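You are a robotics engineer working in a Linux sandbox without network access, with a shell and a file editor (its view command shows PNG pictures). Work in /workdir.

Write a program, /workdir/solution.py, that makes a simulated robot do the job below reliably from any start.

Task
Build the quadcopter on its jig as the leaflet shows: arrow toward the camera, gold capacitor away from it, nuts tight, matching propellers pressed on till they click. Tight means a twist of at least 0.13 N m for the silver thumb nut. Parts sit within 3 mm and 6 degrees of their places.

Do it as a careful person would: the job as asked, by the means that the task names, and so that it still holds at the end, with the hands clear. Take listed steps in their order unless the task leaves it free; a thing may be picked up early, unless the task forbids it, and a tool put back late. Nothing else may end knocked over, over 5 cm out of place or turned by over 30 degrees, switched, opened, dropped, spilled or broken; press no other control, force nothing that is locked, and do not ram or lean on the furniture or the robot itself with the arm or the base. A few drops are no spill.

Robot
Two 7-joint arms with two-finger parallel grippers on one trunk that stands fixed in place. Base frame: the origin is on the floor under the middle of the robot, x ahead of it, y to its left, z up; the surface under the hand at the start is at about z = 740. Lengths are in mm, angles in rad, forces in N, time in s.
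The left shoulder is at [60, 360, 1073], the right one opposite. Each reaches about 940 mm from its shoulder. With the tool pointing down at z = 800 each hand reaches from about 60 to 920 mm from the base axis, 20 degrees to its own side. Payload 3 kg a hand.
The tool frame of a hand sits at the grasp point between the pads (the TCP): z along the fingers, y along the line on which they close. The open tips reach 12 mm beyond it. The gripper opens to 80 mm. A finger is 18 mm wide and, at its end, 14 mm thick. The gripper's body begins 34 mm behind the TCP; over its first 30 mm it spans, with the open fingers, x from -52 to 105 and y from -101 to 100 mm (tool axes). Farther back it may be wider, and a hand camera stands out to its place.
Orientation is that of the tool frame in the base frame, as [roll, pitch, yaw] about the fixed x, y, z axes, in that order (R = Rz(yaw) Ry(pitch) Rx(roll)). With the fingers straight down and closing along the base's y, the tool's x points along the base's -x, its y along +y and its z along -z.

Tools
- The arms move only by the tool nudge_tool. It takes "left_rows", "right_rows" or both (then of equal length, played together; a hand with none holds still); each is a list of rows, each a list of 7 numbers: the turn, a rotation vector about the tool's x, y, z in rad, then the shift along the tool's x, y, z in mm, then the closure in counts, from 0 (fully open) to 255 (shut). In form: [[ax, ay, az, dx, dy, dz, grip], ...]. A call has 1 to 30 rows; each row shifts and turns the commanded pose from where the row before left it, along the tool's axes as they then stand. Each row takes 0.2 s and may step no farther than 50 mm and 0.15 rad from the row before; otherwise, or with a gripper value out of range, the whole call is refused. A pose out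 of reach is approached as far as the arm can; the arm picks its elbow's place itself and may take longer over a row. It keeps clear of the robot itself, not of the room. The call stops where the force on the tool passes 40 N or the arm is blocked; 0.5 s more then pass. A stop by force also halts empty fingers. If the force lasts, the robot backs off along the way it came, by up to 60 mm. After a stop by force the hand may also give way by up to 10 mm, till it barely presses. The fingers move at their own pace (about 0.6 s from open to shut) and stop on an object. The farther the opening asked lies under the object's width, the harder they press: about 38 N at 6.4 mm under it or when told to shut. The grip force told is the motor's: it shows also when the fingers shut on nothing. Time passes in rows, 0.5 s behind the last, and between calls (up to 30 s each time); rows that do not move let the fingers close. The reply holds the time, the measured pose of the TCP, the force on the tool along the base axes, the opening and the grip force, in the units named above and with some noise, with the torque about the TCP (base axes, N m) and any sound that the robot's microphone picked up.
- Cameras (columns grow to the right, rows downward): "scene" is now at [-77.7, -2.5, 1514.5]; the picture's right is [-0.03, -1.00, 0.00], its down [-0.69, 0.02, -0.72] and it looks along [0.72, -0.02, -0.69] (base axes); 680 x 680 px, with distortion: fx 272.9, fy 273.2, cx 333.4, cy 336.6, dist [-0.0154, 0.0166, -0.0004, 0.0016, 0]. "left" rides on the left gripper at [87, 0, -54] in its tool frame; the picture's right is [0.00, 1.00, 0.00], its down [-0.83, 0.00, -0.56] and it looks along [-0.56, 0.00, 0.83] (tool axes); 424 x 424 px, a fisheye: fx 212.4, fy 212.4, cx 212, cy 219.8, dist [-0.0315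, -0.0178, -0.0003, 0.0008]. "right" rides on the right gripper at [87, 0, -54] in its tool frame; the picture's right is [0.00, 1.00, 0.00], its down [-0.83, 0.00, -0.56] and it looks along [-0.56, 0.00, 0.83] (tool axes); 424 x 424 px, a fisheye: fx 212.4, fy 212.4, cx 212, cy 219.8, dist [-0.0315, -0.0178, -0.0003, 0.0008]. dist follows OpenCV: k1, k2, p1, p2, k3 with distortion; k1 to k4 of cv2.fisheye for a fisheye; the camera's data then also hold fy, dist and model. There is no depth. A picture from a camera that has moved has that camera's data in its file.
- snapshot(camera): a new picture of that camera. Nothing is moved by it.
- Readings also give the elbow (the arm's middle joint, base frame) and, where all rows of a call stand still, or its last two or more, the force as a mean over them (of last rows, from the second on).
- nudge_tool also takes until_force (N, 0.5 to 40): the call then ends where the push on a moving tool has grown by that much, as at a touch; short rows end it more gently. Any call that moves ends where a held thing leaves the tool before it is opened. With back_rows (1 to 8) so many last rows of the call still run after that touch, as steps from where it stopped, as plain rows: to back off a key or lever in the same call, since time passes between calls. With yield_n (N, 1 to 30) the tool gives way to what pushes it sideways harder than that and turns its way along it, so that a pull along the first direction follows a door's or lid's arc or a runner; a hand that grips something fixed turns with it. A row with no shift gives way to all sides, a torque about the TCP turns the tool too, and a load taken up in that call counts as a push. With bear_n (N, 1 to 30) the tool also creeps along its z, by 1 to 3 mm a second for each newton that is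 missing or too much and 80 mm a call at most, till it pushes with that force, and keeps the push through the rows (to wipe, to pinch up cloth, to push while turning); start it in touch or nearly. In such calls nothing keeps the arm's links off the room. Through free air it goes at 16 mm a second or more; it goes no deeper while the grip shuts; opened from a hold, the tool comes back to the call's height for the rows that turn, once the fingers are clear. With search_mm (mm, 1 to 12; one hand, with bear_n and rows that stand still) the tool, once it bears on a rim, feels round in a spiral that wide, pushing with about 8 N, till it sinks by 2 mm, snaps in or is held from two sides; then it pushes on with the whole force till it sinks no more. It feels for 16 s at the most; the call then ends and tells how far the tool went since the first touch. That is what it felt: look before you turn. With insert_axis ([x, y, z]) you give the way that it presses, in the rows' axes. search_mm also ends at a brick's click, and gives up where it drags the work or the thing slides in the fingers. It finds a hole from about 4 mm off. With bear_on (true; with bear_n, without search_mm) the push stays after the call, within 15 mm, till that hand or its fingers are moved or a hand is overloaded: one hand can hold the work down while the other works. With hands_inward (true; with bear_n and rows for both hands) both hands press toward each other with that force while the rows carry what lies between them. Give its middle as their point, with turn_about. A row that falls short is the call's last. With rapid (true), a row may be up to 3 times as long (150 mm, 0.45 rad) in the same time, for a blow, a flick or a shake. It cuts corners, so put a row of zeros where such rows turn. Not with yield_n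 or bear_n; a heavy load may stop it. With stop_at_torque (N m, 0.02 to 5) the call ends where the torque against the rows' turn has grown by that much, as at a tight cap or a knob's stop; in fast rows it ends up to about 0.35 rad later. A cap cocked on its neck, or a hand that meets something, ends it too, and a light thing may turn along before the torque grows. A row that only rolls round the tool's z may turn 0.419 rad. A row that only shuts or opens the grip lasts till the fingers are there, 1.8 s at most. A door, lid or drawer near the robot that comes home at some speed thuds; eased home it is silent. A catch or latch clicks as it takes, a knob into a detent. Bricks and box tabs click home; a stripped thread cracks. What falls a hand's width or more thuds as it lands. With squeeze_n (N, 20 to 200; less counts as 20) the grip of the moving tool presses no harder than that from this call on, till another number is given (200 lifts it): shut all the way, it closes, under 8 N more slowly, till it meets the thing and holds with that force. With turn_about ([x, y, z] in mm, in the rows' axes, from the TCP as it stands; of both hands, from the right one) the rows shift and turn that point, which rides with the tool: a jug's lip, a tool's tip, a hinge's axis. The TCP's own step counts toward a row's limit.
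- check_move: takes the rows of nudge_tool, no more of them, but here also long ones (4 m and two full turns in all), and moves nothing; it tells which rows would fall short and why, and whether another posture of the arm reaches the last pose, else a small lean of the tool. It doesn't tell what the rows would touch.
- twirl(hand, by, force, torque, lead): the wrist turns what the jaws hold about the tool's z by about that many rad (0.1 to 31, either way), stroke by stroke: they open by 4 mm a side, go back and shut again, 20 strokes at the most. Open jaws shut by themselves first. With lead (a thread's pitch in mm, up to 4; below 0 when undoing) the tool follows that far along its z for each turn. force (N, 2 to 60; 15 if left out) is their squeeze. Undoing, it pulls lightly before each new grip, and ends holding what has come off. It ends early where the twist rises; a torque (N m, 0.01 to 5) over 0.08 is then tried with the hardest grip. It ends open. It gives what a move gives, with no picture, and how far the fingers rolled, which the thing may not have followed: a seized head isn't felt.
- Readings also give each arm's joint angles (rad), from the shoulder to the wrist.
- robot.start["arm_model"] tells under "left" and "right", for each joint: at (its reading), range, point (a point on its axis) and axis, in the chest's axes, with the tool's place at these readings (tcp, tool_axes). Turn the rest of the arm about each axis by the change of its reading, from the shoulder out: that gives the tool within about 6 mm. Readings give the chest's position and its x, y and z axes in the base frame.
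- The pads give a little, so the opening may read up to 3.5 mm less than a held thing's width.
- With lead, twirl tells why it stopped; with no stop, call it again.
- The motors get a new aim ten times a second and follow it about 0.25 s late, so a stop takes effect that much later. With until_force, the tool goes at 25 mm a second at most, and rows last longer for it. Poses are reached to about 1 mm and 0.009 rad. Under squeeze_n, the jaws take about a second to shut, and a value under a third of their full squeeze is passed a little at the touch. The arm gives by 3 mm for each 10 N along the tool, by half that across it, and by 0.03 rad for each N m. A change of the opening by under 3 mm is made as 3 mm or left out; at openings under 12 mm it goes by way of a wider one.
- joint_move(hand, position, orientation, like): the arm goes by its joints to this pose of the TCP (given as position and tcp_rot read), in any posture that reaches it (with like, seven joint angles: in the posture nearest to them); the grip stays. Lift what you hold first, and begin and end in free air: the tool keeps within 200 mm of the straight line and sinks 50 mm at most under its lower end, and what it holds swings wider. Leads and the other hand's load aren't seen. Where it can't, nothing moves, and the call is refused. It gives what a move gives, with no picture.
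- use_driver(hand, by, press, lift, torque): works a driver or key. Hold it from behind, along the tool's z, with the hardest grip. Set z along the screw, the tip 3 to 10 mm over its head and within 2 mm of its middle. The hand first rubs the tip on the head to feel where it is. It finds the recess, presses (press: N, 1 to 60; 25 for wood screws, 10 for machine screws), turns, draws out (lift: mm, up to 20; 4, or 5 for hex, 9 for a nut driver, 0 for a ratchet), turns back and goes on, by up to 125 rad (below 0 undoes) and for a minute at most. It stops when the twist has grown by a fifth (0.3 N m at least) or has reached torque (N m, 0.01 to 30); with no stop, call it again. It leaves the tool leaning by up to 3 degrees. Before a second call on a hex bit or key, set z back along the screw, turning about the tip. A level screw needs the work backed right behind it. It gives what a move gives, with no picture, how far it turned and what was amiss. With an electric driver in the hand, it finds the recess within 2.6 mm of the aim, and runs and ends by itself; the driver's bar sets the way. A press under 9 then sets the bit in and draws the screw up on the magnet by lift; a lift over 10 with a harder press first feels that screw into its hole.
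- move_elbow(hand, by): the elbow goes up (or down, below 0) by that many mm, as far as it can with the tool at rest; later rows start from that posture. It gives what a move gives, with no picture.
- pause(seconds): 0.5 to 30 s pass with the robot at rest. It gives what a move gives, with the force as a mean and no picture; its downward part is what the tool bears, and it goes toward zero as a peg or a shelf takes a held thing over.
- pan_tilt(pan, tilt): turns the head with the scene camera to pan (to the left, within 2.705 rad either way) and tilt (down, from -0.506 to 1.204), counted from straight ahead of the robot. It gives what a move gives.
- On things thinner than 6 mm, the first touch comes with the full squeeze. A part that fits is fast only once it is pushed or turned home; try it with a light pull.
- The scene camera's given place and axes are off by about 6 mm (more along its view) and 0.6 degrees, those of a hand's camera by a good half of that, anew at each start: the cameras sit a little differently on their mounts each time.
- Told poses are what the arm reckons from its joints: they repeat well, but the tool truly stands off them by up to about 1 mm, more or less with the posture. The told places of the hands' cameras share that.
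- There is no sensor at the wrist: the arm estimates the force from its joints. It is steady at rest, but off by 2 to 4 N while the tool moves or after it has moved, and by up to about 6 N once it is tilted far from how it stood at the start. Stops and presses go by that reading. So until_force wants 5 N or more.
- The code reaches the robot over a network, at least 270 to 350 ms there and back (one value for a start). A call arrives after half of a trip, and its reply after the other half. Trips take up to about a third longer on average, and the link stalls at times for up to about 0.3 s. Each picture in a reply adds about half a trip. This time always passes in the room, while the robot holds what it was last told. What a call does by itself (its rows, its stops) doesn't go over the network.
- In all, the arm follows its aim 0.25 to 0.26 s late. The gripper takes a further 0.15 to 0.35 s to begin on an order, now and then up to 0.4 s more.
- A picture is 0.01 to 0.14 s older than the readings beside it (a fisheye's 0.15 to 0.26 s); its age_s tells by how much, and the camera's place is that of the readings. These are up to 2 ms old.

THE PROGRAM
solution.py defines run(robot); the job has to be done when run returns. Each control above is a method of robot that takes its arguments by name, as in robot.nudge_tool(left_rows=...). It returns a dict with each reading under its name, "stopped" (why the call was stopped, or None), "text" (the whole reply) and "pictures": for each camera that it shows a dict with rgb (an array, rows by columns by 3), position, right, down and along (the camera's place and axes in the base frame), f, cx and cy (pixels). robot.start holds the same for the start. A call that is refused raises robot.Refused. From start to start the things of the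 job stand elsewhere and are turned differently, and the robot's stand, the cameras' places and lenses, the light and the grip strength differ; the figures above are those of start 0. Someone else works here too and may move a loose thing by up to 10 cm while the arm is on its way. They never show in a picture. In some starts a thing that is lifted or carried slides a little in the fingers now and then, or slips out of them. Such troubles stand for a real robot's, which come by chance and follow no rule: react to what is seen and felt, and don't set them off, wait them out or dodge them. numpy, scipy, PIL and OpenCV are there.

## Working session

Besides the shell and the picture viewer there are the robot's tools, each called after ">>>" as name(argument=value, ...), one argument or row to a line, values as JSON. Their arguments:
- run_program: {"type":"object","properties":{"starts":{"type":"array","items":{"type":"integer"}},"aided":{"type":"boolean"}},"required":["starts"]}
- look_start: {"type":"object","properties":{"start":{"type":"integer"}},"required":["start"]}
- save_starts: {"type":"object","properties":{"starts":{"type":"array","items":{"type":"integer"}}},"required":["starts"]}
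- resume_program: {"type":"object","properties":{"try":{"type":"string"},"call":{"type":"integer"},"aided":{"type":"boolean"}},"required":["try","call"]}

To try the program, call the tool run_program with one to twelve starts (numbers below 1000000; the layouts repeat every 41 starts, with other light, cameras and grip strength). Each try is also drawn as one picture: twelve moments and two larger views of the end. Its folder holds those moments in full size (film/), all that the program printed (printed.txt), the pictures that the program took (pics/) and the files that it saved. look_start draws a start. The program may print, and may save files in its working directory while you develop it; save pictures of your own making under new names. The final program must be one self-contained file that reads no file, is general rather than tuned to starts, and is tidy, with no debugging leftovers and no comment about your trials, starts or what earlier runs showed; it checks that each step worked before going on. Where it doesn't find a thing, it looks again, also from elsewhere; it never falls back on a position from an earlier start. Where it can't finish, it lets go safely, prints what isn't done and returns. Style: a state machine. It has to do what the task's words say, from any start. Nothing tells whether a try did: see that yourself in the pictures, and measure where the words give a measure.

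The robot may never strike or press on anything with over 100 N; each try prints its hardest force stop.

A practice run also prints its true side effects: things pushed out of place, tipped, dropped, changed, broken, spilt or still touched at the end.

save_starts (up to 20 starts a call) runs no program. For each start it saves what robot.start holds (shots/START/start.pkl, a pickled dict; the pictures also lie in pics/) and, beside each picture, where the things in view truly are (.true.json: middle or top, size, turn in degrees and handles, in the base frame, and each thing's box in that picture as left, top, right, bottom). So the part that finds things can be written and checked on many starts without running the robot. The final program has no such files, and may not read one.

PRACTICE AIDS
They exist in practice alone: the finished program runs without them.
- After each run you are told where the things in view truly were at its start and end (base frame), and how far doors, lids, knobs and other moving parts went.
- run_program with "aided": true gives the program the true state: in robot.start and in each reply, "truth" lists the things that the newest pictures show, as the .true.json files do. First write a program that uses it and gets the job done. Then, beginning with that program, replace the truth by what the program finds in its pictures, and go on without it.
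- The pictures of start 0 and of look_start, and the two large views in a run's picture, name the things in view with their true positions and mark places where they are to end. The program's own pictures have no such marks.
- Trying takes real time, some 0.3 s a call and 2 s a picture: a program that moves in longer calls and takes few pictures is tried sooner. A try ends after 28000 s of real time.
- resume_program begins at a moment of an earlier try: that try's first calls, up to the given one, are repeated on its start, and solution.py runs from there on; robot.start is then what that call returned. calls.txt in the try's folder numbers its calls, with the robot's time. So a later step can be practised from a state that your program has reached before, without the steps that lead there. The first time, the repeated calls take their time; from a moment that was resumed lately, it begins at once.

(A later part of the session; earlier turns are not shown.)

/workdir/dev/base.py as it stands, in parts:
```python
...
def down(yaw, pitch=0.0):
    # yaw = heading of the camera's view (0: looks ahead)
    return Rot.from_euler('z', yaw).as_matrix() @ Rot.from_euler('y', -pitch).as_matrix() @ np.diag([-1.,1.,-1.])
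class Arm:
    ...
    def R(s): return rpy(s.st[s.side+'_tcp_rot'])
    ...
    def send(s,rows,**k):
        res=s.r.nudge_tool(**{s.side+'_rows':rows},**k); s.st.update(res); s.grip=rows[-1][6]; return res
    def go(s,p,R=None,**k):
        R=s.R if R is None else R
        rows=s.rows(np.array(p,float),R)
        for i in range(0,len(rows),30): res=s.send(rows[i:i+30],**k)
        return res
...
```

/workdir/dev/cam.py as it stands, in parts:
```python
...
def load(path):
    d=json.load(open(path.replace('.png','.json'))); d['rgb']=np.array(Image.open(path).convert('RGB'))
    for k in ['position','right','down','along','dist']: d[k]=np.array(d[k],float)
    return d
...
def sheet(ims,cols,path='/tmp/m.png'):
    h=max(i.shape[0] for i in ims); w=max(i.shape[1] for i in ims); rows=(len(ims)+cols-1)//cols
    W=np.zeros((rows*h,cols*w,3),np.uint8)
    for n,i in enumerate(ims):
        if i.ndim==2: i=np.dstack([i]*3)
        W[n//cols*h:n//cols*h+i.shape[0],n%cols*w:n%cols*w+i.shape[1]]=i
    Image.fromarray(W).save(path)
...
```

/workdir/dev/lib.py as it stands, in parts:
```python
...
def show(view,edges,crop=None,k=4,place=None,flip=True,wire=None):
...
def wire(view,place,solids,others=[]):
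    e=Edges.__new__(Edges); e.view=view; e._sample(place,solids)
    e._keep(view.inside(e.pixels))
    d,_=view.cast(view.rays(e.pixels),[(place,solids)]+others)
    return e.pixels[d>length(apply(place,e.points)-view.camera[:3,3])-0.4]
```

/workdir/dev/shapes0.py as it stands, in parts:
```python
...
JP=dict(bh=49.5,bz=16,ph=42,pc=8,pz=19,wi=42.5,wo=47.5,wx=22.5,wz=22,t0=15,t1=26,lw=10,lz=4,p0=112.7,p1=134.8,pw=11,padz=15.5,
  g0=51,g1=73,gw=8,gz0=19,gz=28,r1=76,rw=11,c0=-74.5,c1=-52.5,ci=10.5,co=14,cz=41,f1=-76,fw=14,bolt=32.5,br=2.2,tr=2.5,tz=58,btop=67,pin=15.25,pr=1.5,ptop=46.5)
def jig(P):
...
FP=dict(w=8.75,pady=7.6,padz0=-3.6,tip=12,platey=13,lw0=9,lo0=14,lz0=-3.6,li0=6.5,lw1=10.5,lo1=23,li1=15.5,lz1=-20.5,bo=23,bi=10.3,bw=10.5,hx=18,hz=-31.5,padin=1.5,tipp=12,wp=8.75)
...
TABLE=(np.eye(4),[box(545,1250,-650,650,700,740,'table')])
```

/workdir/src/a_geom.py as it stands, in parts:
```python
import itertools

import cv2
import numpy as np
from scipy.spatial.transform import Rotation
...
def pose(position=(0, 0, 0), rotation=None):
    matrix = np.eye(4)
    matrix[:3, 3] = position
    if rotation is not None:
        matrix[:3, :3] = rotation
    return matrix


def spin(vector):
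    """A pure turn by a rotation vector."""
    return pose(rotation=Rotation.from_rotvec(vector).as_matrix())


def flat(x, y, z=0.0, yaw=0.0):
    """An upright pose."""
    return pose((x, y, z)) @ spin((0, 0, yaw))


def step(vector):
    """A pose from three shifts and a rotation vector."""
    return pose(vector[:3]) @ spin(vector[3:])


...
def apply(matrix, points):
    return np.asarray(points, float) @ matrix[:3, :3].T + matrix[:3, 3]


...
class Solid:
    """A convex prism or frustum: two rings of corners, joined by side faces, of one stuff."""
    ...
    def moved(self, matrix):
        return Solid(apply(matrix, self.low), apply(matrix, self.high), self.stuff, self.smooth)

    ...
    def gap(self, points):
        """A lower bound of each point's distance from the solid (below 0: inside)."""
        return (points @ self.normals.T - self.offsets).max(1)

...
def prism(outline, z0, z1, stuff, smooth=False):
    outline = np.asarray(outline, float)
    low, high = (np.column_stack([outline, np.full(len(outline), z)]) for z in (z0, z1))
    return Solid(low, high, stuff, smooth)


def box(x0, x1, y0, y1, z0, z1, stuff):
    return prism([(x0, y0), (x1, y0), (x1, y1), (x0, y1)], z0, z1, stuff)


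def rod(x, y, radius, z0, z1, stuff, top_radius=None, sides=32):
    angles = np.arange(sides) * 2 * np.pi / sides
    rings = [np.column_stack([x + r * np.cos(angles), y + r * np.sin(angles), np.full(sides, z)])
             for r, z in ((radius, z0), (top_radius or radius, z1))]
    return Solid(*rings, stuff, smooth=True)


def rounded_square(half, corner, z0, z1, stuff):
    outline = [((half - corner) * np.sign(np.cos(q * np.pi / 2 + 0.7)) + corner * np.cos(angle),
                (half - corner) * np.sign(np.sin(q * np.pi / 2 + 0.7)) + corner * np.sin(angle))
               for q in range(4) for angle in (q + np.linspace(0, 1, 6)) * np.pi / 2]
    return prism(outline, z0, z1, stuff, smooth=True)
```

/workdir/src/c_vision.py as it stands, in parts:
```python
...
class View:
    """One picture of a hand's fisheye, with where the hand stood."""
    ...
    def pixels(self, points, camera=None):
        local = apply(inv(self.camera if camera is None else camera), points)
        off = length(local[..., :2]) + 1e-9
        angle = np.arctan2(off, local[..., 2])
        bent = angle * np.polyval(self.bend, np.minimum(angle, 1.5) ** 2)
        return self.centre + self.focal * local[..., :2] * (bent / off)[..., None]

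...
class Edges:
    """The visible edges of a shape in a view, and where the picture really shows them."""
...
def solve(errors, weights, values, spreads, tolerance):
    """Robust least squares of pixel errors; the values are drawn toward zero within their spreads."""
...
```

View /tmp/m.png

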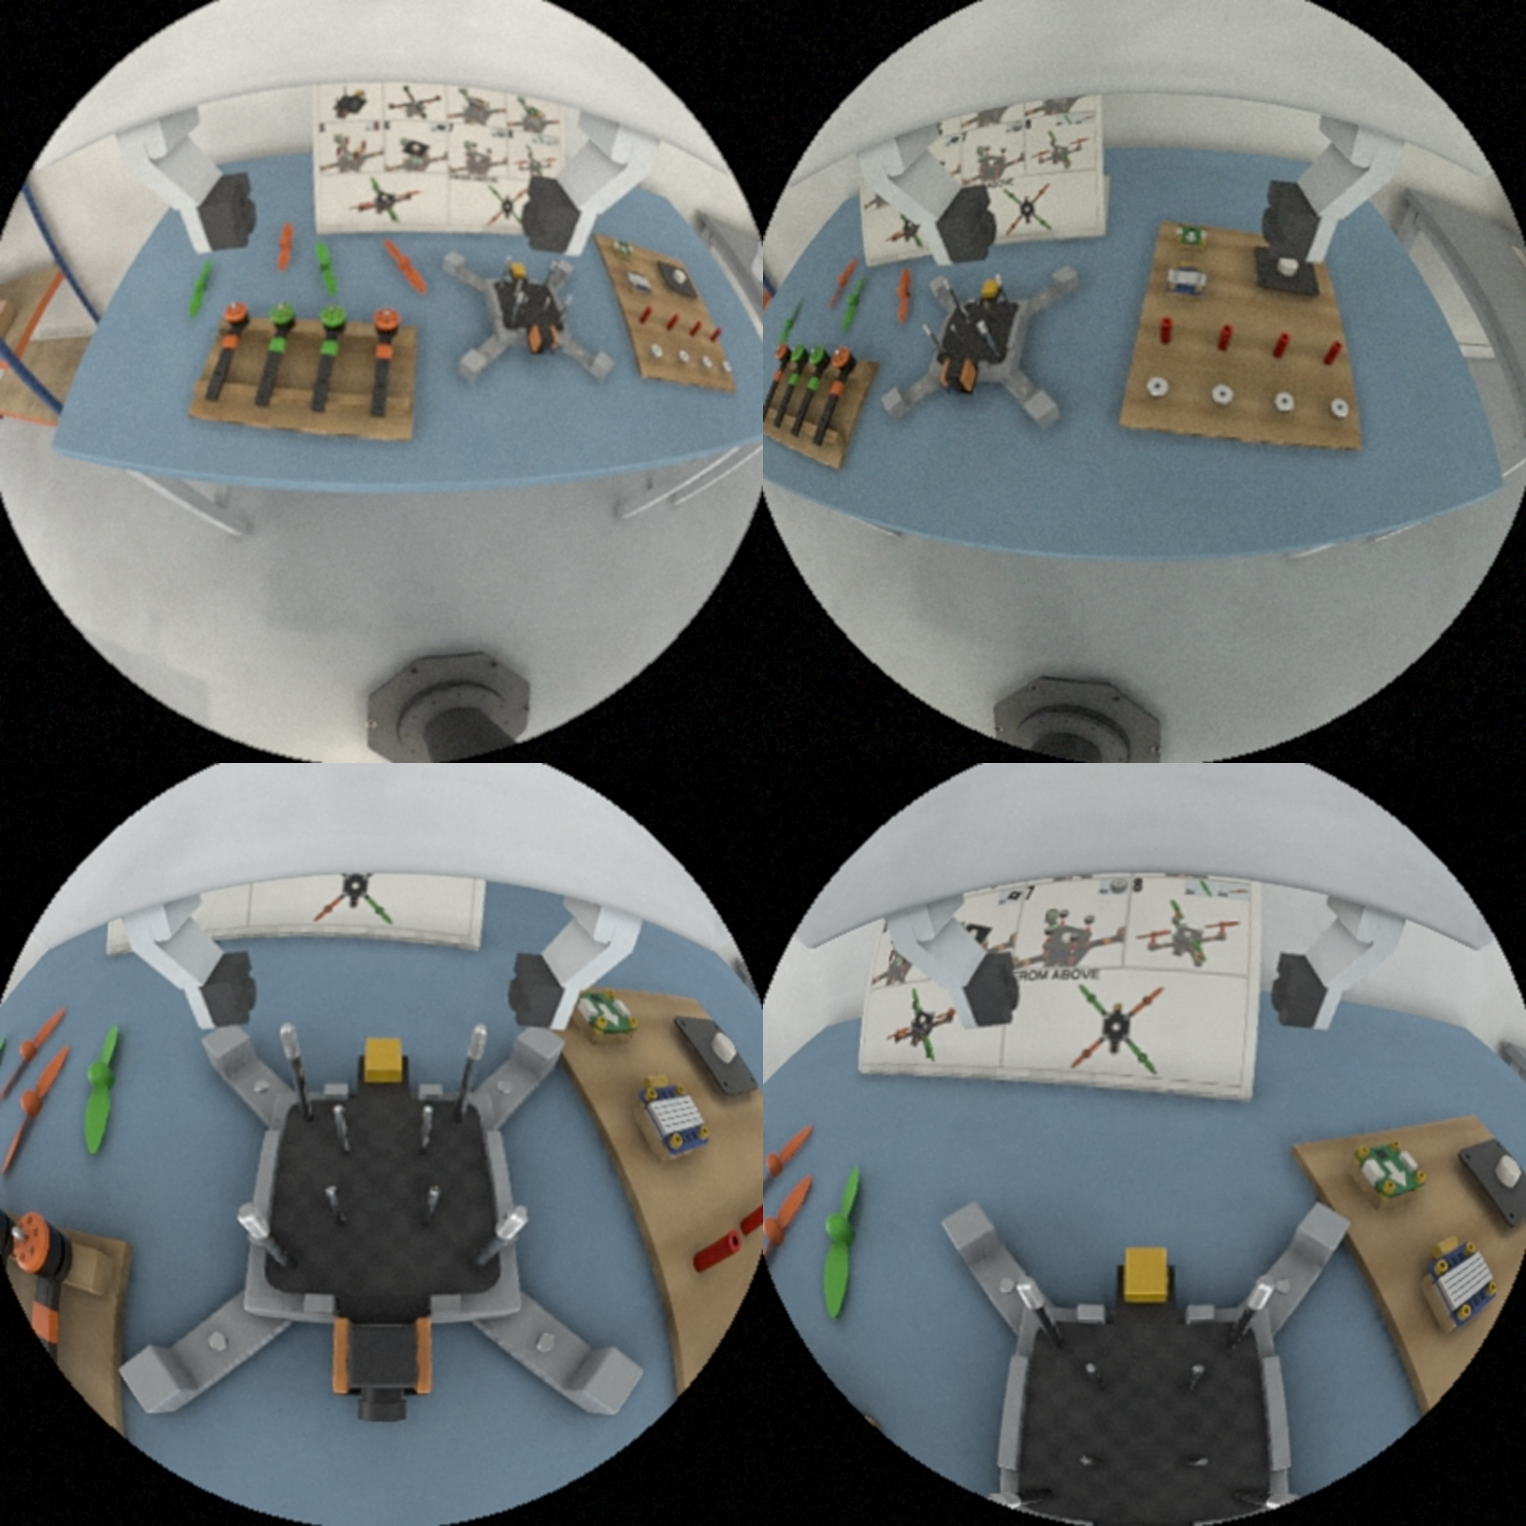

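```bash
cd /workdir/dev; export OMP_NUM_THREADS=1; cat > fit2.py <<'E'
from shapes0 import *
import os
data=[]
for s in (1,5,8):
    for e in pickle.load(open(f'../runs/006_start{s}/log.pkl','rb')):
        if e['tag']!='hand' and e['st'][e['side']+'_finger_gap']>5: data.append((s,e['side'],e['tag'],View(e['cam'],e['st'][e['side']+'_finger_gap'])))
jp,fp,HE,JG,OF=pickle.load(open('fit0.pkl','rb')); JP.update(jp); FP.update(fp)
for k in ('padz0','tip','lz0','lz1','hz','tipp'): FP[k]-=2.3
FP['dx']=-.3
for k in ('bz','pz','wz','lz','padz','gz0','gz','cz','tz','btop','ptop'): JP[k]+=1.1
for s in JG: JG[s][2]=0
hand0=hand
def hand(P,gap): return [x.moved(pose((P['dx'],0,0))) for x in hand0(P,gap)]
JP0,FP0=dict(JP),dict(FP)
jk=list(JP); fk=list(FP)
def cor(s): return np.vstack([x.corners for x in s])
def pts(e,C): return C[e.starts]+e.shares[:,None]*(C[e.ends]-C[e.starts])
jpose=lambda j: flat(750+j[0],j[1],740+j[2],j[3])
for it,reach in enumerate([3,2.5,2,2,2]):
    J=jig(JP); CJ=cor(J); dCJ=[(cor(jig({**JP,k:JP[k]+.01}))-CJ)/.01 for k in jk]
    idx={}; n=len(jk)+len(fk)
    for k in HE: idx[k]=n; n+=6
    for k in JG: idx[k]=n; n+=4
    for i in range(len(data)): idx['v',i]=n; n+=6
    N=np.zeros((n,n)); b=np.zeros(n); stat=[]; keep=[]
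    for i,(s,h,tag,v) in enumerate(data):
        H=hand(FP,v.gap); CH=cor(H)
        tool=lambda o: pose(o[:3])@v.tool@spin(o[3:])
        T=tool(OF[i]); v.camera=T@MOUNT@step(HE[s,h])
        ef=Edges(v,T,H,[],reach); ej=Edges(v,jpose(JG[s]),J,[(T,H),TABLE],reach) if tag=='jig' else None
        keep.append((ef,ej,T,jpose(JG[s])))
        def rf(he=HE[s,h],C=CH): return ((v.pixels(pts(ef,C),MOUNT@step(he))-ef.pixels)*ef.normals).sum(1)
        def rj(he=HE[s,h],C=CJ,j=JG[s],o=OF[i]): return ((v.pixels(apply(jpose(j),pts(ej,C)),tool(o)@MOUNT@step(he))-ej.pixels)*ej.normals).sum(1)
        E6=np.eye(6)*1e-5
        r=rf(); cols=[(idx[s,h]+k,(rf(he=HE[s,h]+E6[k])-r)/1e-5) for k in range(6)]
        cols+=[(len(jk)+m,(rf(C=cor(hand({**FP,k:FP[k]+.01},v.gap)))-r)/.01) for m,k in enumerate(fk)]
        blocks=[(r,cols,ef.weights*(1 if tag=='finger' else .3))]
        if ej is not None:
            r=rj(); cols=[(idx[s,h]+k,(rj(he=HE[s,h]+E6[k])-r)/1e-5) for k in range(6)]+[(idx['v',i]+k,(rj(o=OF[i]+E6[k])-r)/1e-5) for k in range(6)]+[(idx[s]+k,(rj(j=JG[s]+E6[k,:4])-r)/1e-5) for k in range(4)]
            cols+=[(m,(rj(C=CJ+.01*d)-r)/.01) for m,d in enumerate(dCJ)]
            blocks.append((r,cols,ej.weights)); stat.append((len(r),ej.expected,np.median(abs(r)),len(blocks[0][0]),ef.expected,np.median(abs(blocks[0][0]))))
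        for r,cols,w in blocks:
            I=np.array([c[0] for c in cols]); A=np.array([c[1] for c in cols]).T; w=w/(1+(r/max(reach/2.5,.7))**2)**2
            N[np.ix_(I,I)]+=A.T@(w[:,None]*A); b[I]+=A.T@(w*r)
    x=np.concatenate([[JP[k]-JP0[k] for k in jk],[FP[k]-FP0[k] for k in fk],*HE.values(),*JG.values(),*OF])
    sg=np.concatenate([np.ones(len(jk)+len(fk))*3,*[[3,3,3,.01,.01,.01]]*6,*[[5,5,.3,.02]]*3,*[[.4,.4,.4,.001,.001,.001]]*len(data)])
    d=-np.linalg.solve(N+np.diag(1/sg**2),b+x/sg**2)
    for m,k in enumerate(jk): JP[k]+=d[m]
    for m,k in enumerate(fk): FP[k]+=d[len(jk)+m]
    for k in HE: HE[k]=HE[k]+d[idx[k]:idx[k]+6]
    for k in JG: JG[k]=JG[k]+d[idx[k]:idx[k]+4]
    OF=[o+d[idx['v',i]:idx['v',i]+6] for i,o in enumerate(OF)]
    print(reach,np.mean(stat,0))
pickle.dump((JP,FP,HE,JG,OF),open('fit2.pkl','wb'))
print({k:round(float(v),2) for k,v in JP.items()}); print({k:round(float(v),2) for k,v in FP.items()})
for k,v in HE.items(): print(k,v[:3],np.degrees(v[3:]))
for k,v in JG.items(): print(k,v[:3],np.degrees(v[3:]))
E
time python3 fit2.py; cat ../runs/007_start1/calls.txt | head -30; cat ../runs/007_start1/printed.txt | head; cat ../runs/007_start1/pics/042_left.json
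```

```text
3 [768.12 815.2    0.45 274.55 307.5    0.68]
2.5 [772.7  819.09   0.2  277.71 310.33   0.25]
2 [764.94 821.67   0.19 277.02 311.5    0.18]
2 [764.83 822.15   0.19 276.55 310.83   0.16]
2 [764.79 822.33   0.19 276.11 310.5    0.15]
{'bh': 49.92, 'bz': 18.02, 'ph': 41.88, 'pc': 8.4, 'pz': 21.92, 'wi': 42.24, 'wo': 49.04, 'wx': 23.97, 'wz': 24.28, 't0': 15.89, 't1': 26.09, 'lw': 11.0, 'lz': 4.76, 'p0': 112.64, 'p1': 134.66, 'pw': 10.89, 'padz': 21.17, 'g0': 51.89, 'g1': 73.85, 'gw': 8.01, 'gz0': 20.09, 'gz': 29.42, 'r1': 73.27, 'rw': 11.59, 'c0': -74.83, 'c1': -52.1, 'ci': 9.78, 'co': 13.46, 'cz': 41.52, 'f1': -77.43, 'fw': 14.44, 'bolt': 31.97, 'br': 2.56, 'tr': 2.69, 'tz': 60.41, 'btop': 71.17, 'pin': 15.31, 'pr': 1.36, 'ptop': 49.76}
{'w': 8.68, 'pady': 9.41, 'padz0': -4.65, 'tip': 10.59, 'platey': 14.43, 'lw0': 9.11, 'lo0': 15.53, 'lz0': -4.97, 'li0': 8.0, 'lw1': 10.25, 'lo1': 26.08, 'li1': 17.98, 'lz1': -22.75, 'bo': 25.21, 'bi': 11.62, 'bw': 10.44, 'hx': 14.13, 'hz': -33.55, 'padin': 1.5, 'tipp': 10.74, 'wp': 8.7, 'dx': 0.22}
(1, 'left') [ 0.14 -1.91 -4.43] [-0.15  0.15 -0.16]
(1, 'right') [ 3.01  0.3  -5.37] [-0.53  0.01 -0.07]
(5, 'left') [ 0.53 -0.25  5.79] [-0.1   0.05 -0.05]
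(5, 'right') [-0.68 -5.27 -4.14] [ 0.18  0.2  -0.14]
(8, 'left') [0.13 0.67 4.48] [-0.47  0.33  0.06]
(8, 'right') [-2.51 -2.75  2.41] [-0.35  0.01  0.18]
1 [-0.13 -0.21  0.49] [0.05]
5 [ 0.42 -0.22  0.13] [-0.08]
8 [0.03 0.02 0.02] [-0.03]
1 1.4 s nudge_tool
2 3.0 s nudge_tool
3 5.4 s nudge_tool
4 7.4 s nudge_tool
5 8.6 s nudge_tool
6 9.8 s nudge_tool
7 12.2 s nudge_tool
8 13.5 s pause
9 14.9 s nudge_tool
10 16.7 s nudge_tool
11 17.9 s nudge_tool
12 19.6 s nudge_tool
13 20.9 s pause
14 22.2 s nudge_tool
15 24.2 s nudge_tool
16 27.0 s nudge_tool
17 29.4 s nudge_tool
18 31.2 s nudge_tool
19 32.5 s nudge_tool
20 33.7 s nudge_tool
21 36.2 s nudge_tool
22 37.5 s pause
23 39.0 s nudge_tool
24 40.6 s nudge_tool
25 41.8 s nudge_tool
26 43.6 s nudge_tool
27 44.9 s pause
28 46.1 s nudge_tool
29 48.2 s nudge_tool
30 50.8 s nudge_tool
left [600, 0, 760] stopped in row 8 (left hand): the force on the tool changed by as much as was asked; the commanded pose now lies on the row's line, as far along as the tool got [599.7, 0.0, 752.4] [0.5, -0.6, 1.7] [599.7   0.  752.4] [0.3, -0.5, 1.4]
left [750, 0, 778] stopped in row 4 (left hand): the force on the tool changed by as much as was asked; the commanded pose now lies on the row's line, as far along as the tool got [750.1, -0.6, 775.3] [0.5, 0.5, 0.2] [ 7.502e+02 -6.000e-01  7.753e+02] [0.6, 0.3, 0.0]
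right [600, 0, 760] stopped in row 8 (right hand): the force on the tool changed by as much as was asked; the commanded pose now lies on the row's line, as far along as the tool got [599.5, -0.1, 752.5] [0.2, -1.3, 0.7] [599.6   0.  752.5] [0.3, -1.3, 0.9]
right [750, 0, 778] stopped in row 5 (right hand): the force on the tool changed by as much as was asked; the commanded pose now lies on the row's line, as far along as the tool got [750.8, 0.0, 775.7] [-0.4, -0.7, -0.4] [750.9   0.  775.7] [-0.1, -0.5, -0.6]
{"position": [581.8, 213.1, 879.8], "right": [-0.0008, 1.0, -0.0004], "down": [0.8266, 0.0009, 0.5628], "along": [0.5628, 0.0002, -0.8266], "f": 212.4, "cx": 212.0, "cy": 219.8, "fy": 212.4, "dist": [-0.0315, -0.0178, -0.0003, 0.0008], "model": "fisheye", "age_s": 0.21}
real	0m38.917s
user	0m38.644s
sys	0m0.180s
```

```bash
cd /workdir/dev; export OMP_NUM_THREADS=1; cat > /tmp/v.py <<'E'
import sys; sys.path.insert(0,'/workdir/dev')
from shapes0 import *
from scipy.spatial.transform import Rotation as Rot
JP,FP,HE,JG,OF=pickle.load(open('fit2.pkl','rb'))
L=[e for e in pickle.load(open('/workdir/runs/006_start1/log.pkl','rb')) if e['tag']=='hand']
hull=[box(-22,22,-101,101,-100,-34,'finger'),box(-53,0,-30,30,-85,-42,'finger'),prism([(70,-60),(90,-44),(106,-64),(86,-82)],-16,16,'finger').moved(spin((np.pi/2,0,0)))]
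ims=[]
for e in L[:3]:
    v=View(e['cam'],80); v.camera=v.camera@step(HE[1,'right'])
    T=pose(e['st']['left_position'],Rot.from_euler('xyz',e['st']['left_tcp_rot']).as_matrix())
    w=wire(v,T,hull)
    ims.append(show(v,[],(40,60,390,360),2,wire=w))
sheet(ims,2)
E
python3 /tmp/v.py
```

```text
(no output)
```

View /tmp/m.png

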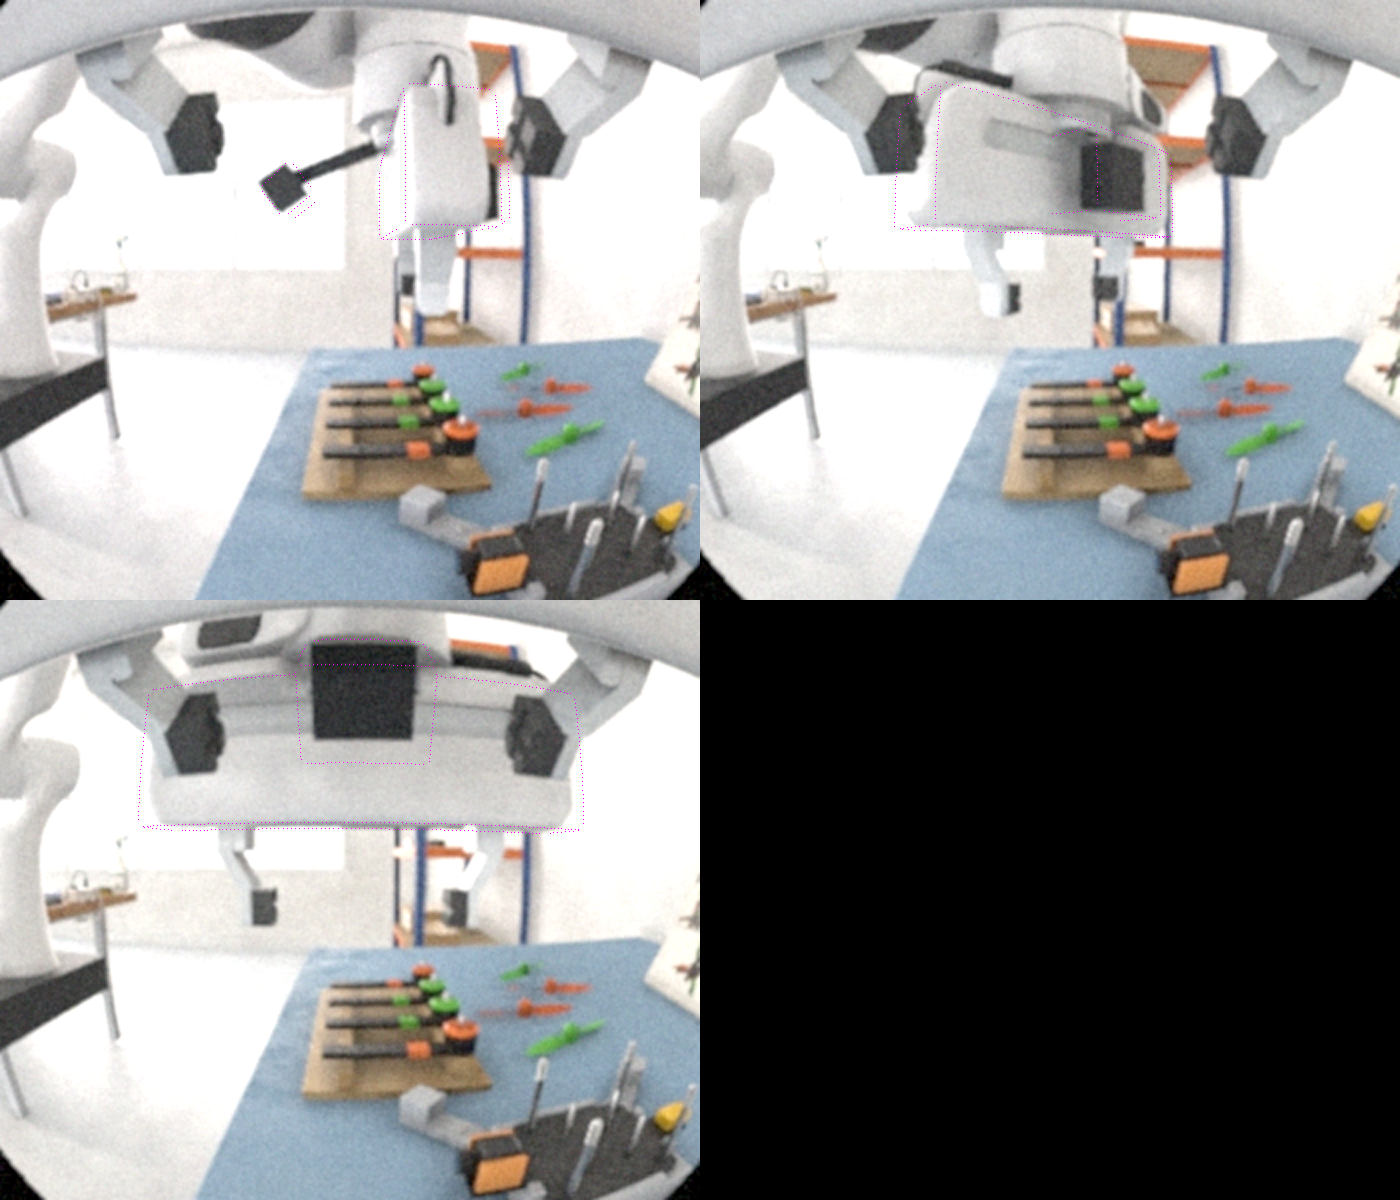

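```bash
cd /workdir; cat > src/b_models.py <<'E'
# ---------------------------------------------------------------- what the things look like

# Brightness and two hues (see tint), then the spread of the brightness and of the hues.
LOOKS = {
    "vague": (0, 0, 0, 1e3, 1e3),
    "table": (-0.74, -0.051, -0.067, 0.3, 0.018),
    "wood": (-0.7, 0.065, 0.12, 0.35, 0.028),
    "paper": (-0.15, 0.004, 0.02, 0.25, 0.02),
    "grey": (-0.42, -0.004, -0.005, 0.27, 0.014),
    "black": (-1.36, 0.003, 0.003, 0.27, 0.03),
    "pad": (-1.12, -0.004, -0.005, 0.22, 0.02),
    "finger": (-0.04, -0.005, -0.005, 0.22, 0.018),
    "steel": (-0.3, 0, 0, 0.4, 0.02),
    "silver": (-0.23, 0.005, 0.012, 0.3, 0.022),
    "white": (-0.05, 0.004, 0.02, 0.27, 0.02),
    "gold": (-0.42, 0.088, 0.263, 0.3, 0.04),
    "amber": (-0.55, 0.158, 0.194, 0.3, 0.04),
    "green": (-0.62, -0.2, 0.17, 0.33, 0.05),
    "orange": (-0.5, 0.255, 0.228, 0.33, 0.05),
    "red": (-1.15, 0.43, 0.24, 0.35, 0.08),
    "blue": (-1.0, -0.06, -0.165, 0.3, 0.05),
    "board": (-0.91, -0.175, 0.04, 0.3, 0.05),
    "hole": (-1.8, 0.07, 0.08, 0.45, 0.1),
}

CORNERS = [(1, 1), (1, -1), (-1, -1), (-1, 1)]
BOLT, BOLT_TOP = 32.0, 71.5
PIN, PIN_TOP = 15.25, 50.0
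FRAME_TOP = 22.0
MOTOR_OUT = 124.8


def jig_solids():
    """The jig with the frame on it. The origin is on the table; the frame's camera looks along -x."""
    solids = [box(-49.9, 49.9, -49.9, 49.9, 0, 18, "grey"),
              rounded_square(41.9, 8.4, 18, FRAME_TOP, "black"),
              box(40, 73.3, -11.6, 11.6, 18, FRAME_TOP, "black"),
              box(51.9, 73.8, -8, 8, 20.1, 29.4, "gold"),
              box(-77.4, -40, -14.4, 14.4, 18, FRAME_TOP, "black"),
              box(-74, -53, -10, 10, 20, 40, "black"),
              box(-86, -74, -7, 7, 22, 37, "vague")]
    for side in (1, -1):
        solids += [box(-24, 24, 42.2 * side, 49 * side, 18, 24.3, "grey"),
                   box(-74.8, -52.1, 9.8 * side, 13.5 * side, FRAME_TOP, 41.5, "amber")]
    for sx, sy in CORNERS:
        outward = flat(0, 0, 0, np.arctan2(sy, sx))
        solids += [box(42.2 * sx, 49 * sx, 15.9 * sy, 26.1 * sy, 18, 24.3, "grey"),
                   box(50, 113.6, -11, 11, 0, 4.8, "grey").moved(outward),
                   box(112.6, 134.7, -10.9, 10.9, 0, 21.2, "grey").moved(outward),
                   rod(sx * BOLT, sy * BOLT, 2.56, FRAME_TOP, 60.4, "vague", sides=12),
                   rod(sx * BOLT, sy * BOLT, 2.69, 60.4, 71.2, "steel", sides=12),
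                   rod(sx * PIN, sy * PIN, 1.36, FRAME_TOP, 36, "vague", sides=12),
                   rod(sx * PIN, sy * PIN, 1.36, 36, 49.8, "steel", sides=12)]
    return solids


def arm_solids(colour):
    """A motor arm. The origin is under the motor's shaft; the bar points along -x."""
    return [box(-111.8, -10, -7.5, 7.5, 0, 5.95, "black"),
            box(-43, -26.8, -7.67, 7.67, -0.1, 6.8, colour),
            rod(0, 0, 13.4, 0, 18.8, "black"),
            rod(0, 0, 14.06, 18.8, 21.9, colour),
            rod(0, 0, 14.06, 21.9, 23.8, colour, top_radius=12.1),
            rod(0, 0, 10.5, 23.8, 23.85, "vague", sides=12),
            rod(0, 0, 1.94, 23.8, 32, "steel", sides=12),
            rod(BOLT * 2 ** 0.5 - MOTOR_OUT, 0, 2.43, 5.95, 5.97, "hole", sides=16),
            rod(PIN * 2 ** 0.5 - MOTOR_OUT, 0, 1.46, 5.95, 5.97, "hole", sides=16)]


def propeller_solids(colour, blade_pitch):
    edge = [(7, 3.85), (14, 6.42), (23, 8.22), (34, 8.86), (45, 7.45), (55, 5.3), (62.7, 1.73)]
    blade = prism(edge + [(x, -y) for x, y in edge[::-1]], -0.4, 0.4, colour, smooth=True)
    hub = [(0, 8.58), (14.06, 8.58), (17, 6.71), (19, 4.05), (19.94, 2)]
    return ([rod(0, 0, r0, z0, z1, colour, top_radius=r1) for (z0, r0), (z1, r1) in zip(hub, hub[1:])]
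            + [blade.moved(flat(0, 0, 6.2, yaw) @ spin((blade_pitch, 0, 0))) for yaw in (0, np.pi)])


def grommets(height):
    return [solid for sx, sy in CORNERS for solid in (
        rod(sx * PIN, sy * PIN, 3.45, 0, height, "gold", sides=16),
        rod(sx * PIN, sy * PIN, 1.62, height, height + 0.02, "hole", sides=12))]


def speed_controller_solids():
    """The gold capacitor lies toward +x."""
    capacitor = rod(0, 0, 3.86, -8.84, 8.84, "gold", sides=16)
    return [rounded_square(20.9, 3.4, 4.1, 5.9, "blue"),
            box(-9.94, 9.94, -20.95, 20.95, 5.9, 8.87, "white"),
            capacitor.moved(pose((25.2, 0, 5.3)) @ spin((np.pi / 2, 0, 0)))] + grommets(9.75)


def flight_controller_solids():
    """The arrow points toward -x."""
    return [rounded_square(19.4, 3.5, 3.7, 5.6, "board"),
            box(-7.07, 7.07, 12.9, 19.55, 5.6, 8.9, "white"),
            box(-7.07, 7.07, -19.55, -12.9, 5.6, 8.9, "white"),
            box(-5.7, 5.3, -3.17, 3.17, 5.6, 5.8, "white"),
            prism([(-5.7, -8.43), (-5.7, 8.43), (-17.2, 0)], 5.6, 5.8, "white"),
            box(8.05, 15.9, -3.93, 3.93, 5.6, 6.4, "black")] + grommets(9.5)


def plate_solids():
    return ([rounded_square(40.6, 7.7, 0, 3.5, "black"), rod(0, 0, 12.06, 3.5, 13.85, "white"),
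             rod(0, 0, 12.06, 13.85, 15.1, "white", top_radius=11.06)]
            + [rod(sx * BOLT, sy * BOLT, 2.6, 3.5, 3.52, "vague", sides=16) for sx, sy in CORNERS])


def sleeve_solids():
    return [rod(0, 0, 5.77, 0, 30.1, "red"), rod(0, 0, 2.53, 30.1, 30.12, "hole", sides=16)]


def nut_solids():
    return [rod(0, 0, 5.5, 0, 5, "vague"), rod(0, 0, 9.14, 5, 15, "vague"),
            rod(0, 0, 9.14, 15, 15.1, "silver"), rod(0, 0, 2.59, 15.1, 15.12, "hole", sides=16)]


@dataclass(eq=False)
class Kind:
    name: str
    solids: list
    count: int          # how many the quadcopter takes
    mark: str           # the stuff of the patch by which it is spotted
    mark_height: float
    home: float         # how high over the table it is laid out
    period: float       # the turn after which it looks the same (0: it is round)
    width: float        # where it is gripped
    depths: tuple       # how high over its foot the finger tips may end
    holds: tuple = (0,)             # where along its x it may be gripped
    headings: tuple = (0, 180)      # how the hand may be turned against it, in degrees


def motor_arm(colour):
    return Kind(f"{colour} motor arm", arm_solids(colour), 2, colour, 23, 22, 2 * np.pi, 15,
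                depths=(-4, -1.5, 0.8), holds=(-48, -54, -42))


def propeller(colour, blade_pitch):
    return Kind(f"{colour} propeller", propeller_solids(colour, blade_pitch), 2, colour, 9, 0, np.pi, 17.2,
                depths=(3,), headings=(0, 12, -12, 22, -22))


ARMS = {colour: motor_arm(colour) for colour in ("green", "orange")}
PROPELLERS = {"green": propeller("green", -0.33), "orange": propeller("orange", 0.33)}
SPEED_CONTROLLER = Kind("speed controller", speed_controller_solids(), 1, "white", 9, 18, 2 * np.pi, 41.8,
                        depths=(1.5,))
FLIGHT_CONTROLLER = Kind("flight controller", flight_controller_solids(), 1, "board", 6, 18, 2 * np.pi, 39,
                         depths=(1.5,), holds=(0, -5, 5))
SLEEVE = Kind("red sleeve", sleeve_solids(), 4, "red", 16, 8, 0, 11.5, depths=(14,), headings=(0,))
PLATE = Kind("top plate", plate_solids(), 1, "white", 12, 18, np.pi / 2, 24.1,
             depths=(4.8,), headings=(0, 20, -20, 45))
NUT = Kind("thumb nut", nut_solids(), 4, "silver", 13, 8, 0, 18.3, depths=(5.5,), headings=(0,))
KINDS = [*ARMS.values(), *PROPELLERS.values(), SPEED_CONTROLLER, FLIGHT_CONTROLLER, SLEEVE, PLATE, NUT]
JIG = Kind("jig", jig_solids(), 1, "gold", 28, 0, 2 * np.pi, 0, depths=())


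@lru_cache(maxsize=64)
def hand_solids(gap):
    """The hand as its own camera sees it, in the tool's frame."""
    solids = [box(-14.1, 14.1, -100, 100, -90, -33.55, "finger")]
    for side in (1, -1):
        def ring(half, inner, outer, z):
            return [(x, side * (gap / 2 + y), z) for x, y in
                    ((0.2 - half, inner), (0.2 + half, inner), (0.2 + half, outer), (0.2 - half, outer))]

        solids += [Solid(ring(8.75, 0, 3, -4.7), ring(8.75, 0, 3, 10.65), "vague"),
                   Solid(ring(8.7, 3, 9.4, -4.65), ring(8.7, 3, 9.4, 10.6), "pad"),
                   Solid(ring(8.7, 9.4, 14.4, -5), ring(8.7, 9.4, 14.4, 10.7), "finger"),
                   Solid(ring(9.1, 8, 15.5, -5), ring(10.25, 18, 26.1, -22.75), "finger"),
                   Solid(ring(10.4, 11.6, 25.2, -34), ring(10.4, 11.6, 25.2, -22.75), "finger")]
    return solids


@lru_cache(maxsize=64)
def hand_hull(gap):
    """The room that the hand takes, in the tool's frame, with the fingers anywhere up to this gap."""
    lens = prism([(68, -60), (90, -44), (106, -64), (86, -84)], -16, 16, "black")
    solids = [box(-21, 21, -101, 101, -110, -33.5, "finger"), box(-53, 0, -28, 28, -100, -45, "black"),
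              lens.moved(spin((np.pi / 2, 0, 0))), box(0, 90, -8, 8, -100, -62, "black"),
              rod(0, 0, 50, -260, -95, "finger", sides=12)]
    for side in (1, -1):
        solids += [box(-9, 9, 0, side * (gap / 2 + 15), -6, 12, "pad"),
                   prism([(0, -5), (side * (gap / 2 + 15.5), -5), (side * (gap / 2 + 26.5), -22),
                          (side * (gap / 2 + 26.5), -34), (0, -34)], -10.5, 10.5, "finger")
                   .moved(pose(rotation=[[0, 0, 1], [1, 0, 0], [0, 1, 0]]))]
    return solids


E
python3 - <<'E'
import re
s=open('/workdir/src/a_geom.py').read()
s=s.replace("import itertools\n","import itertools\nfrom dataclasses import dataclass\nfrom functools import lru_cache\n")
open('/workdir/src/a_geom.py','w').write(s.rstrip('\n')+'\n\n\n')
E
python3 -c "
import pickle,numpy as np
from scipy.spatial.transform import Rotation as R
import json
M=[]
for s in range(40):
    st=pickle.load(open(f'/workdir/shots/{s}/start.pkl','rb'))
    for h in ('left','right'):
        c=st['pictures'][h]; Rt=R.from_euler('xyz',st[h+'_tcp_rot']).as_matrix()
        M.append(np.r_[Rt.T@(np.array(c['position'])-st[h+'_position']),Rt.T@np.array(c['along'])])
    if s<8: print(st['chest position'],st['left_position'],st['right_position'],st['left_tcp_rot'])
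print(np.mean(M,0),np.std(M,0))
"
```

```text
[0.2, -0.0, 1073.0] [511.3, 184.6, 1046.7] [586.4, -177.8, 1006.8] [3.141, 0.0, 3.14]
[-0.2, -0.1, 1073.1] [587.5, 298.6, 1011.8] [492.2, -232.8, 1084.8] [-3.141, 0.0, -3.142]
[0.1, 0.1, 1073.0] [580.0, 253.7, 1027.2] [511.2, -216.1, 1103.1] [3.142, 0.0, 3.141]
[-0.0, 0.2, 1072.9] [566.0, 299.7, 1102.0] [658.1, -222.0, 1100.7] [-3.141, 0.0, 3.14]
[-0.1, -0.0, 1073.0] [532.6, 245.1, 1032.4] [603.2, -283.8, 1088.1] [3.141, 0.002, -3.14]
[0.0, -0.0, 1073.0] [574.1, 251.3, 1062.3] [635.0, -262.5, 1010.0] [-3.141, 0.0, -3.141]
[-0.1, 0.1, 1072.9] [518.2, 255.0, 1032.8] [613.6, -267.3, 1011.8] [3.142, -0.002, -3.141]
[-0.1, 0.1, 1073.0] [555.8, 275.1, 1031.7] [609.2, -269.8, 1072.2] [-3.142, 0.0, -3.142]
[ 8.66025108e+01 -2.34036067e-02 -5.34474289e+01 -5.62457717e-01
 -1.59046667e-04  8.26826474e-01] [0.35515715 0.36586475 0.29903352 0.00084308 0.00104592 0.00058088]
```

```bash
cd /workdir; cat > dev/e4.py <<'E'
def run(robot):
    np.set_printoptions(precision=2,suppress=True,linewidth=170)
    st=dict(robot.start); L=Arm(robot,'left',st); R=Arm(robot,'right',st)
    def S(A,tag):
        r=robot.snapshot(camera=A.side); c=r['pictures'][A.side]; st.update(r)
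        print(tag,'p',A.p,'rv',Rot.from_matrix(A.R@down(0).T).as_rotvec()*1000,'cam',A.R.T@(np.array(c['position'])-A.p),np.array(c['position']),'F',r.get(A.side+'_force'),'t',r.get('clock'))
    R.go([520,-380,1000],down(0))
    r=L.go([700,50,900],down(0)); print(r['text']); print(L.p)
    for i in range(4): S(L,'rest')
    for i in range(3): L.send([[0,0,0,0,0,0,0]]); print(L.p); S(L,'zero')
    for i in range(5): L.send([[0,0,0,0,0.2,0,0]]); S(L,'y+.2')
    for i in range(5): L.send([[0,0,0,0,-0.2,0,0]]); S(L,'y-.2')
    for i in range(4): L.send([[0,0,0,0.4,0,0,0]]); S(L,'x-.4')
    for i in range(3): L.go([790,60,860],down(0.7)); print(L.p); S(L,'go')
    for x in (800,810,820,830):
        r=L.go([x,60,860],down(0.7)); print(r['stopped'],r['left_joint angles']); S(L,'far')
    print(r['text'])
    r=L.send([[0,0,0,0,0,-10,0]]); S(L,'up')
    L.go([650,100,900],down(0)); S(L,'back')
    print(robot.check_move(left_rows=[[0,0,0,-300,0,0,0]]))
    for h in (-1,-2,-3,-3.5,-3.8,-4.0):
        r=L.go([690,60,900],down(h)); print(h,r['stopped'],r['left_joint angles'],r['left_elbow'],L.p,np.arctan2(-L.R[1,0],-L.R[0,0]))
    for h in (-2.5,-1,0.5,1.5,1.8):
        r=L.go([690,60,900],down(h)); print(h,r['stopped'],r['left_joint angles'],r['left_elbow'],L.p,np.arctan2(-L.R[1,0],-L.R[0,0]))
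    L.go([600,300,1000],down(0))
    for h in (1,2,2.5,2.8,1,-1,-2.5,-3,-3.3):
        r=R.go([690,-60,900],down(h)); print(h,r['stopped'],r['right_joint angles'],r['right_elbow'],R.p,np.arctan2(-R.R[1,0],-R.R[0,0]))
E
cat dev/base.py dev/e4.py > solution.py
```

```text
(no output)
```

>>> run_program(
  starts=[1],
)

```text
start 1: the program ran to its end; ended at 95 s after 80 calls; force stops 0; side effects: none; picture: runs/008_start1/film.png
truly, at the start (base frame, mm): orange motor arm middle [650.0, 333.0, 778.0], turned 1.0 degrees; green motor arm middle [651.0, 273.0, 778.0], turned 1.0 degrees; orange motor arm middle [653.0, 153.0, 778.0], turned 1.0 degrees; green motor arm middle [652.0, 213.0, 778.0], turned 1.0 degrees; speed controller middle [789.0, -164.0, 763.0], turned -80.0 degrees; flight controller middle [874.0, -149.0, 763.0], turned -80.0 degrees; top plate middle [856.0, -279.0, 765.0], turned -80.0 degrees; red sleeve middle [704.0, -164.0, 763.0], turned -80.0 degrees; red sleeve middle [714.0, -223.0, 763.0], turned -80.0 degrees; red sleeve middle [725.0, -282.0, 763.0], turned -80.0 degrees; red sleeve middle [735.0, -341.0, 763.0], turned -80.0 degrees; small orange propeller middle [876.0, 341.0, 750.0], turned -14.0 degrees; small green propeller middle [874.0, 433.0, 750.0], turned 34.0 degrees; small orange propeller middle [809.0, 270.0, 750.0], turned -4.0 degrees; small green propeller middle [828.0, 189.0, 750.0], turned 22.0 degrees; silver thumb nut middle [640.0, -175.0, 755.0], turned -170.0 degrees
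truly, at the end (base frame, mm): orange motor arm middle [650.0, 333.0, 778.0], turned 1.0 degrees; green motor arm middle [651.0, 273.0, 778.0], turned 1.0 degrees; orange motor arm middle [653.0, 153.0, 778.0], turned 1.0 degrees; green motor arm middle [652.0, 213.0, 778.0], turned 1.0 degrees; speed controller middle [789.0, -164.0, 763.0], turned -80.0 degrees; flight controller middle [874.0, -149.0, 763.0], turned -80.0 degrees; top plate middle [856.0, -279.0, 765.0], turned -80.0 degrees; red sleeve middle [704.0, -164.0, 763.0], turned -80.0 degrees; red sleeve middle [714.0, -223.0, 763.0], turned -80.0 degrees; red sleeve middle [725.0, -282.0, 763.0], turned -80.0 degrees; red sleeve middle [735.0, -341.0, 763.0], turned -80.0 degrees; small orange propeller middle [876.0, 341.0, 750.0], turned -14.0 degrees; small green propeller middle [874.0, 433.0, 750.0], turned 34.0 degrees; small orange propeller middle [809.0, 270.0, 750.0], turned -4.0 degrees; small green propeller middle [828.0, 189.0, 750.0], turned 22.0 degrees; silver thumb nut middle [640.0, -175.0, 755.0], turned -170.0 degrees
ure reaches the last pose from here)', 'pictures': {}}
-1 None [0.223, 0.665, 0.267, 1.578, -0.208, 0.93, -0.438] [306.0, 281.0, 1272.9] [690.3  60.  899.7] -1.001592653589793
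-2 None [0.084, 0.696, 0.442, 1.574, -0.344, 0.949, -1.363] [316.0, 303.0, 1267.0] [690.3  60.1 899.6] -1.9995926535897932
-3 None [-0.042, 0.745, 0.607, 1.567, -0.487, 0.984, -2.283] [326.0, 324.1, 1258.9] [690.   60.3 900. ] -2.996592653589793
-3.5 None [-0.12, 0.792, 0.714, 1.557, -0.576, 1.014, -2.744] [332.9, 338.7, 1251.0] [690.3  60.  899.5] 2.7815926535897932
-3.8 None [-0.15, 0.808, 0.757, 1.559, -0.623, 1.023, -3.016] [335.0, 344.1, 1248.0] [690.4  60.  900.7] 2.483592653589793
-4.0 None [-0.166, 0.824, 0.785, 1.552, -0.651, 1.044, -3.203] [337.1, 347.0, 1244.9] [689.8  59.8 900.1] 2.284592653589793
-2.5 None [0.009, 0.724, 0.538, 1.569, -0.419, 0.967, -1.817] [322.1, 314.9, 1263.2] [690.1  60.1 899.4] -2.4945926535897933
-1 None [0.218, 0.658, 0.274, 1.585, -0.208, 0.927, -0.442] [305.1, 283.0, 1274.0] [689.7  60.1 901.4] -1.005592653589793
0.5 None [0.443, 0.644, 0.002, 1.581, -0.007, 0.92, 0.953] [290.9, 250.0, 1276.0] [690.   59.8 900.2] 0.5025926535897933
1.5 None [0.583, 0.649, -0.169, 1.587, 0.136, 0.915, 1.864] [281.1, 230.9, 1275.0] [690.5  60.3 899.8] 1.4995926535897932
1.8 None [0.77, 0.684, -0.4, 1.58, 0.311, 0.941, 2.066] [268.0, 202.9, 1270.0] [690.2  61.7 900.6] 1.7995926535897933
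1 None [0.271, 0.658, 0.213, 1.576, -0.164, 0.93, -0.463] [303.1, -273.9, 1274.0] [690.  -59.3 900. ] 1.001592653589793
2 None [0.124, 0.681, 0.389, 1.585, -0.304, 0.934, -1.388] [311.9, -296.8, 1271.0] [689.6 -61.  899.6] 2.003592653589793
2.5 None [0.056, 0.702, 0.478, 1.578, -0.372, 0.951, -1.845] [316.8, -308.1, 1266.8] [689.6 -59.7 901. ] 2.499592653589793
2.8 None [0.017, 0.719, 0.527, 1.574, -0.415, 0.96, -2.121] [321.1, -314.0, 1263.9] [690.  -59.8 899.5] 2.7975926535897933
1 None [0.271, 0.658, 0.211, 1.578, -0.162, 0.925, -0.457] [303.0, -275.0, 1274.1] [690.6 -60.3 899.8] 0.9925926535897931
-1 None [0.557, 0.648, -0.138, 1.587, 0.108, 0.913, 1.379] [283.1, -234.0, 1275.9] [690.4 -60.3 899.9] -0.9985926535897934
-2.5 None [1.344, 1.529, -1.604, 1.491, 1.531, 1.606, 2.073] [210.8, -71.1, 1088.8] [690.2 -58.7 899.8] -2.221592653589793
-3 None [1.346, 1.527, -1.604, 1.492, 1.529, 1.606, 2.072] [210.8, -71.1, 1088.8] [689.9 -59.9 899.6] -2.221592653589793
-3.3 None [1.346, 1.527, -1.604, 1.492, 1.529, 1.606, 2.072] [210.8, -71.1, 1088.8] [689.9 -59.9 899.5] -2.221592653589793
```

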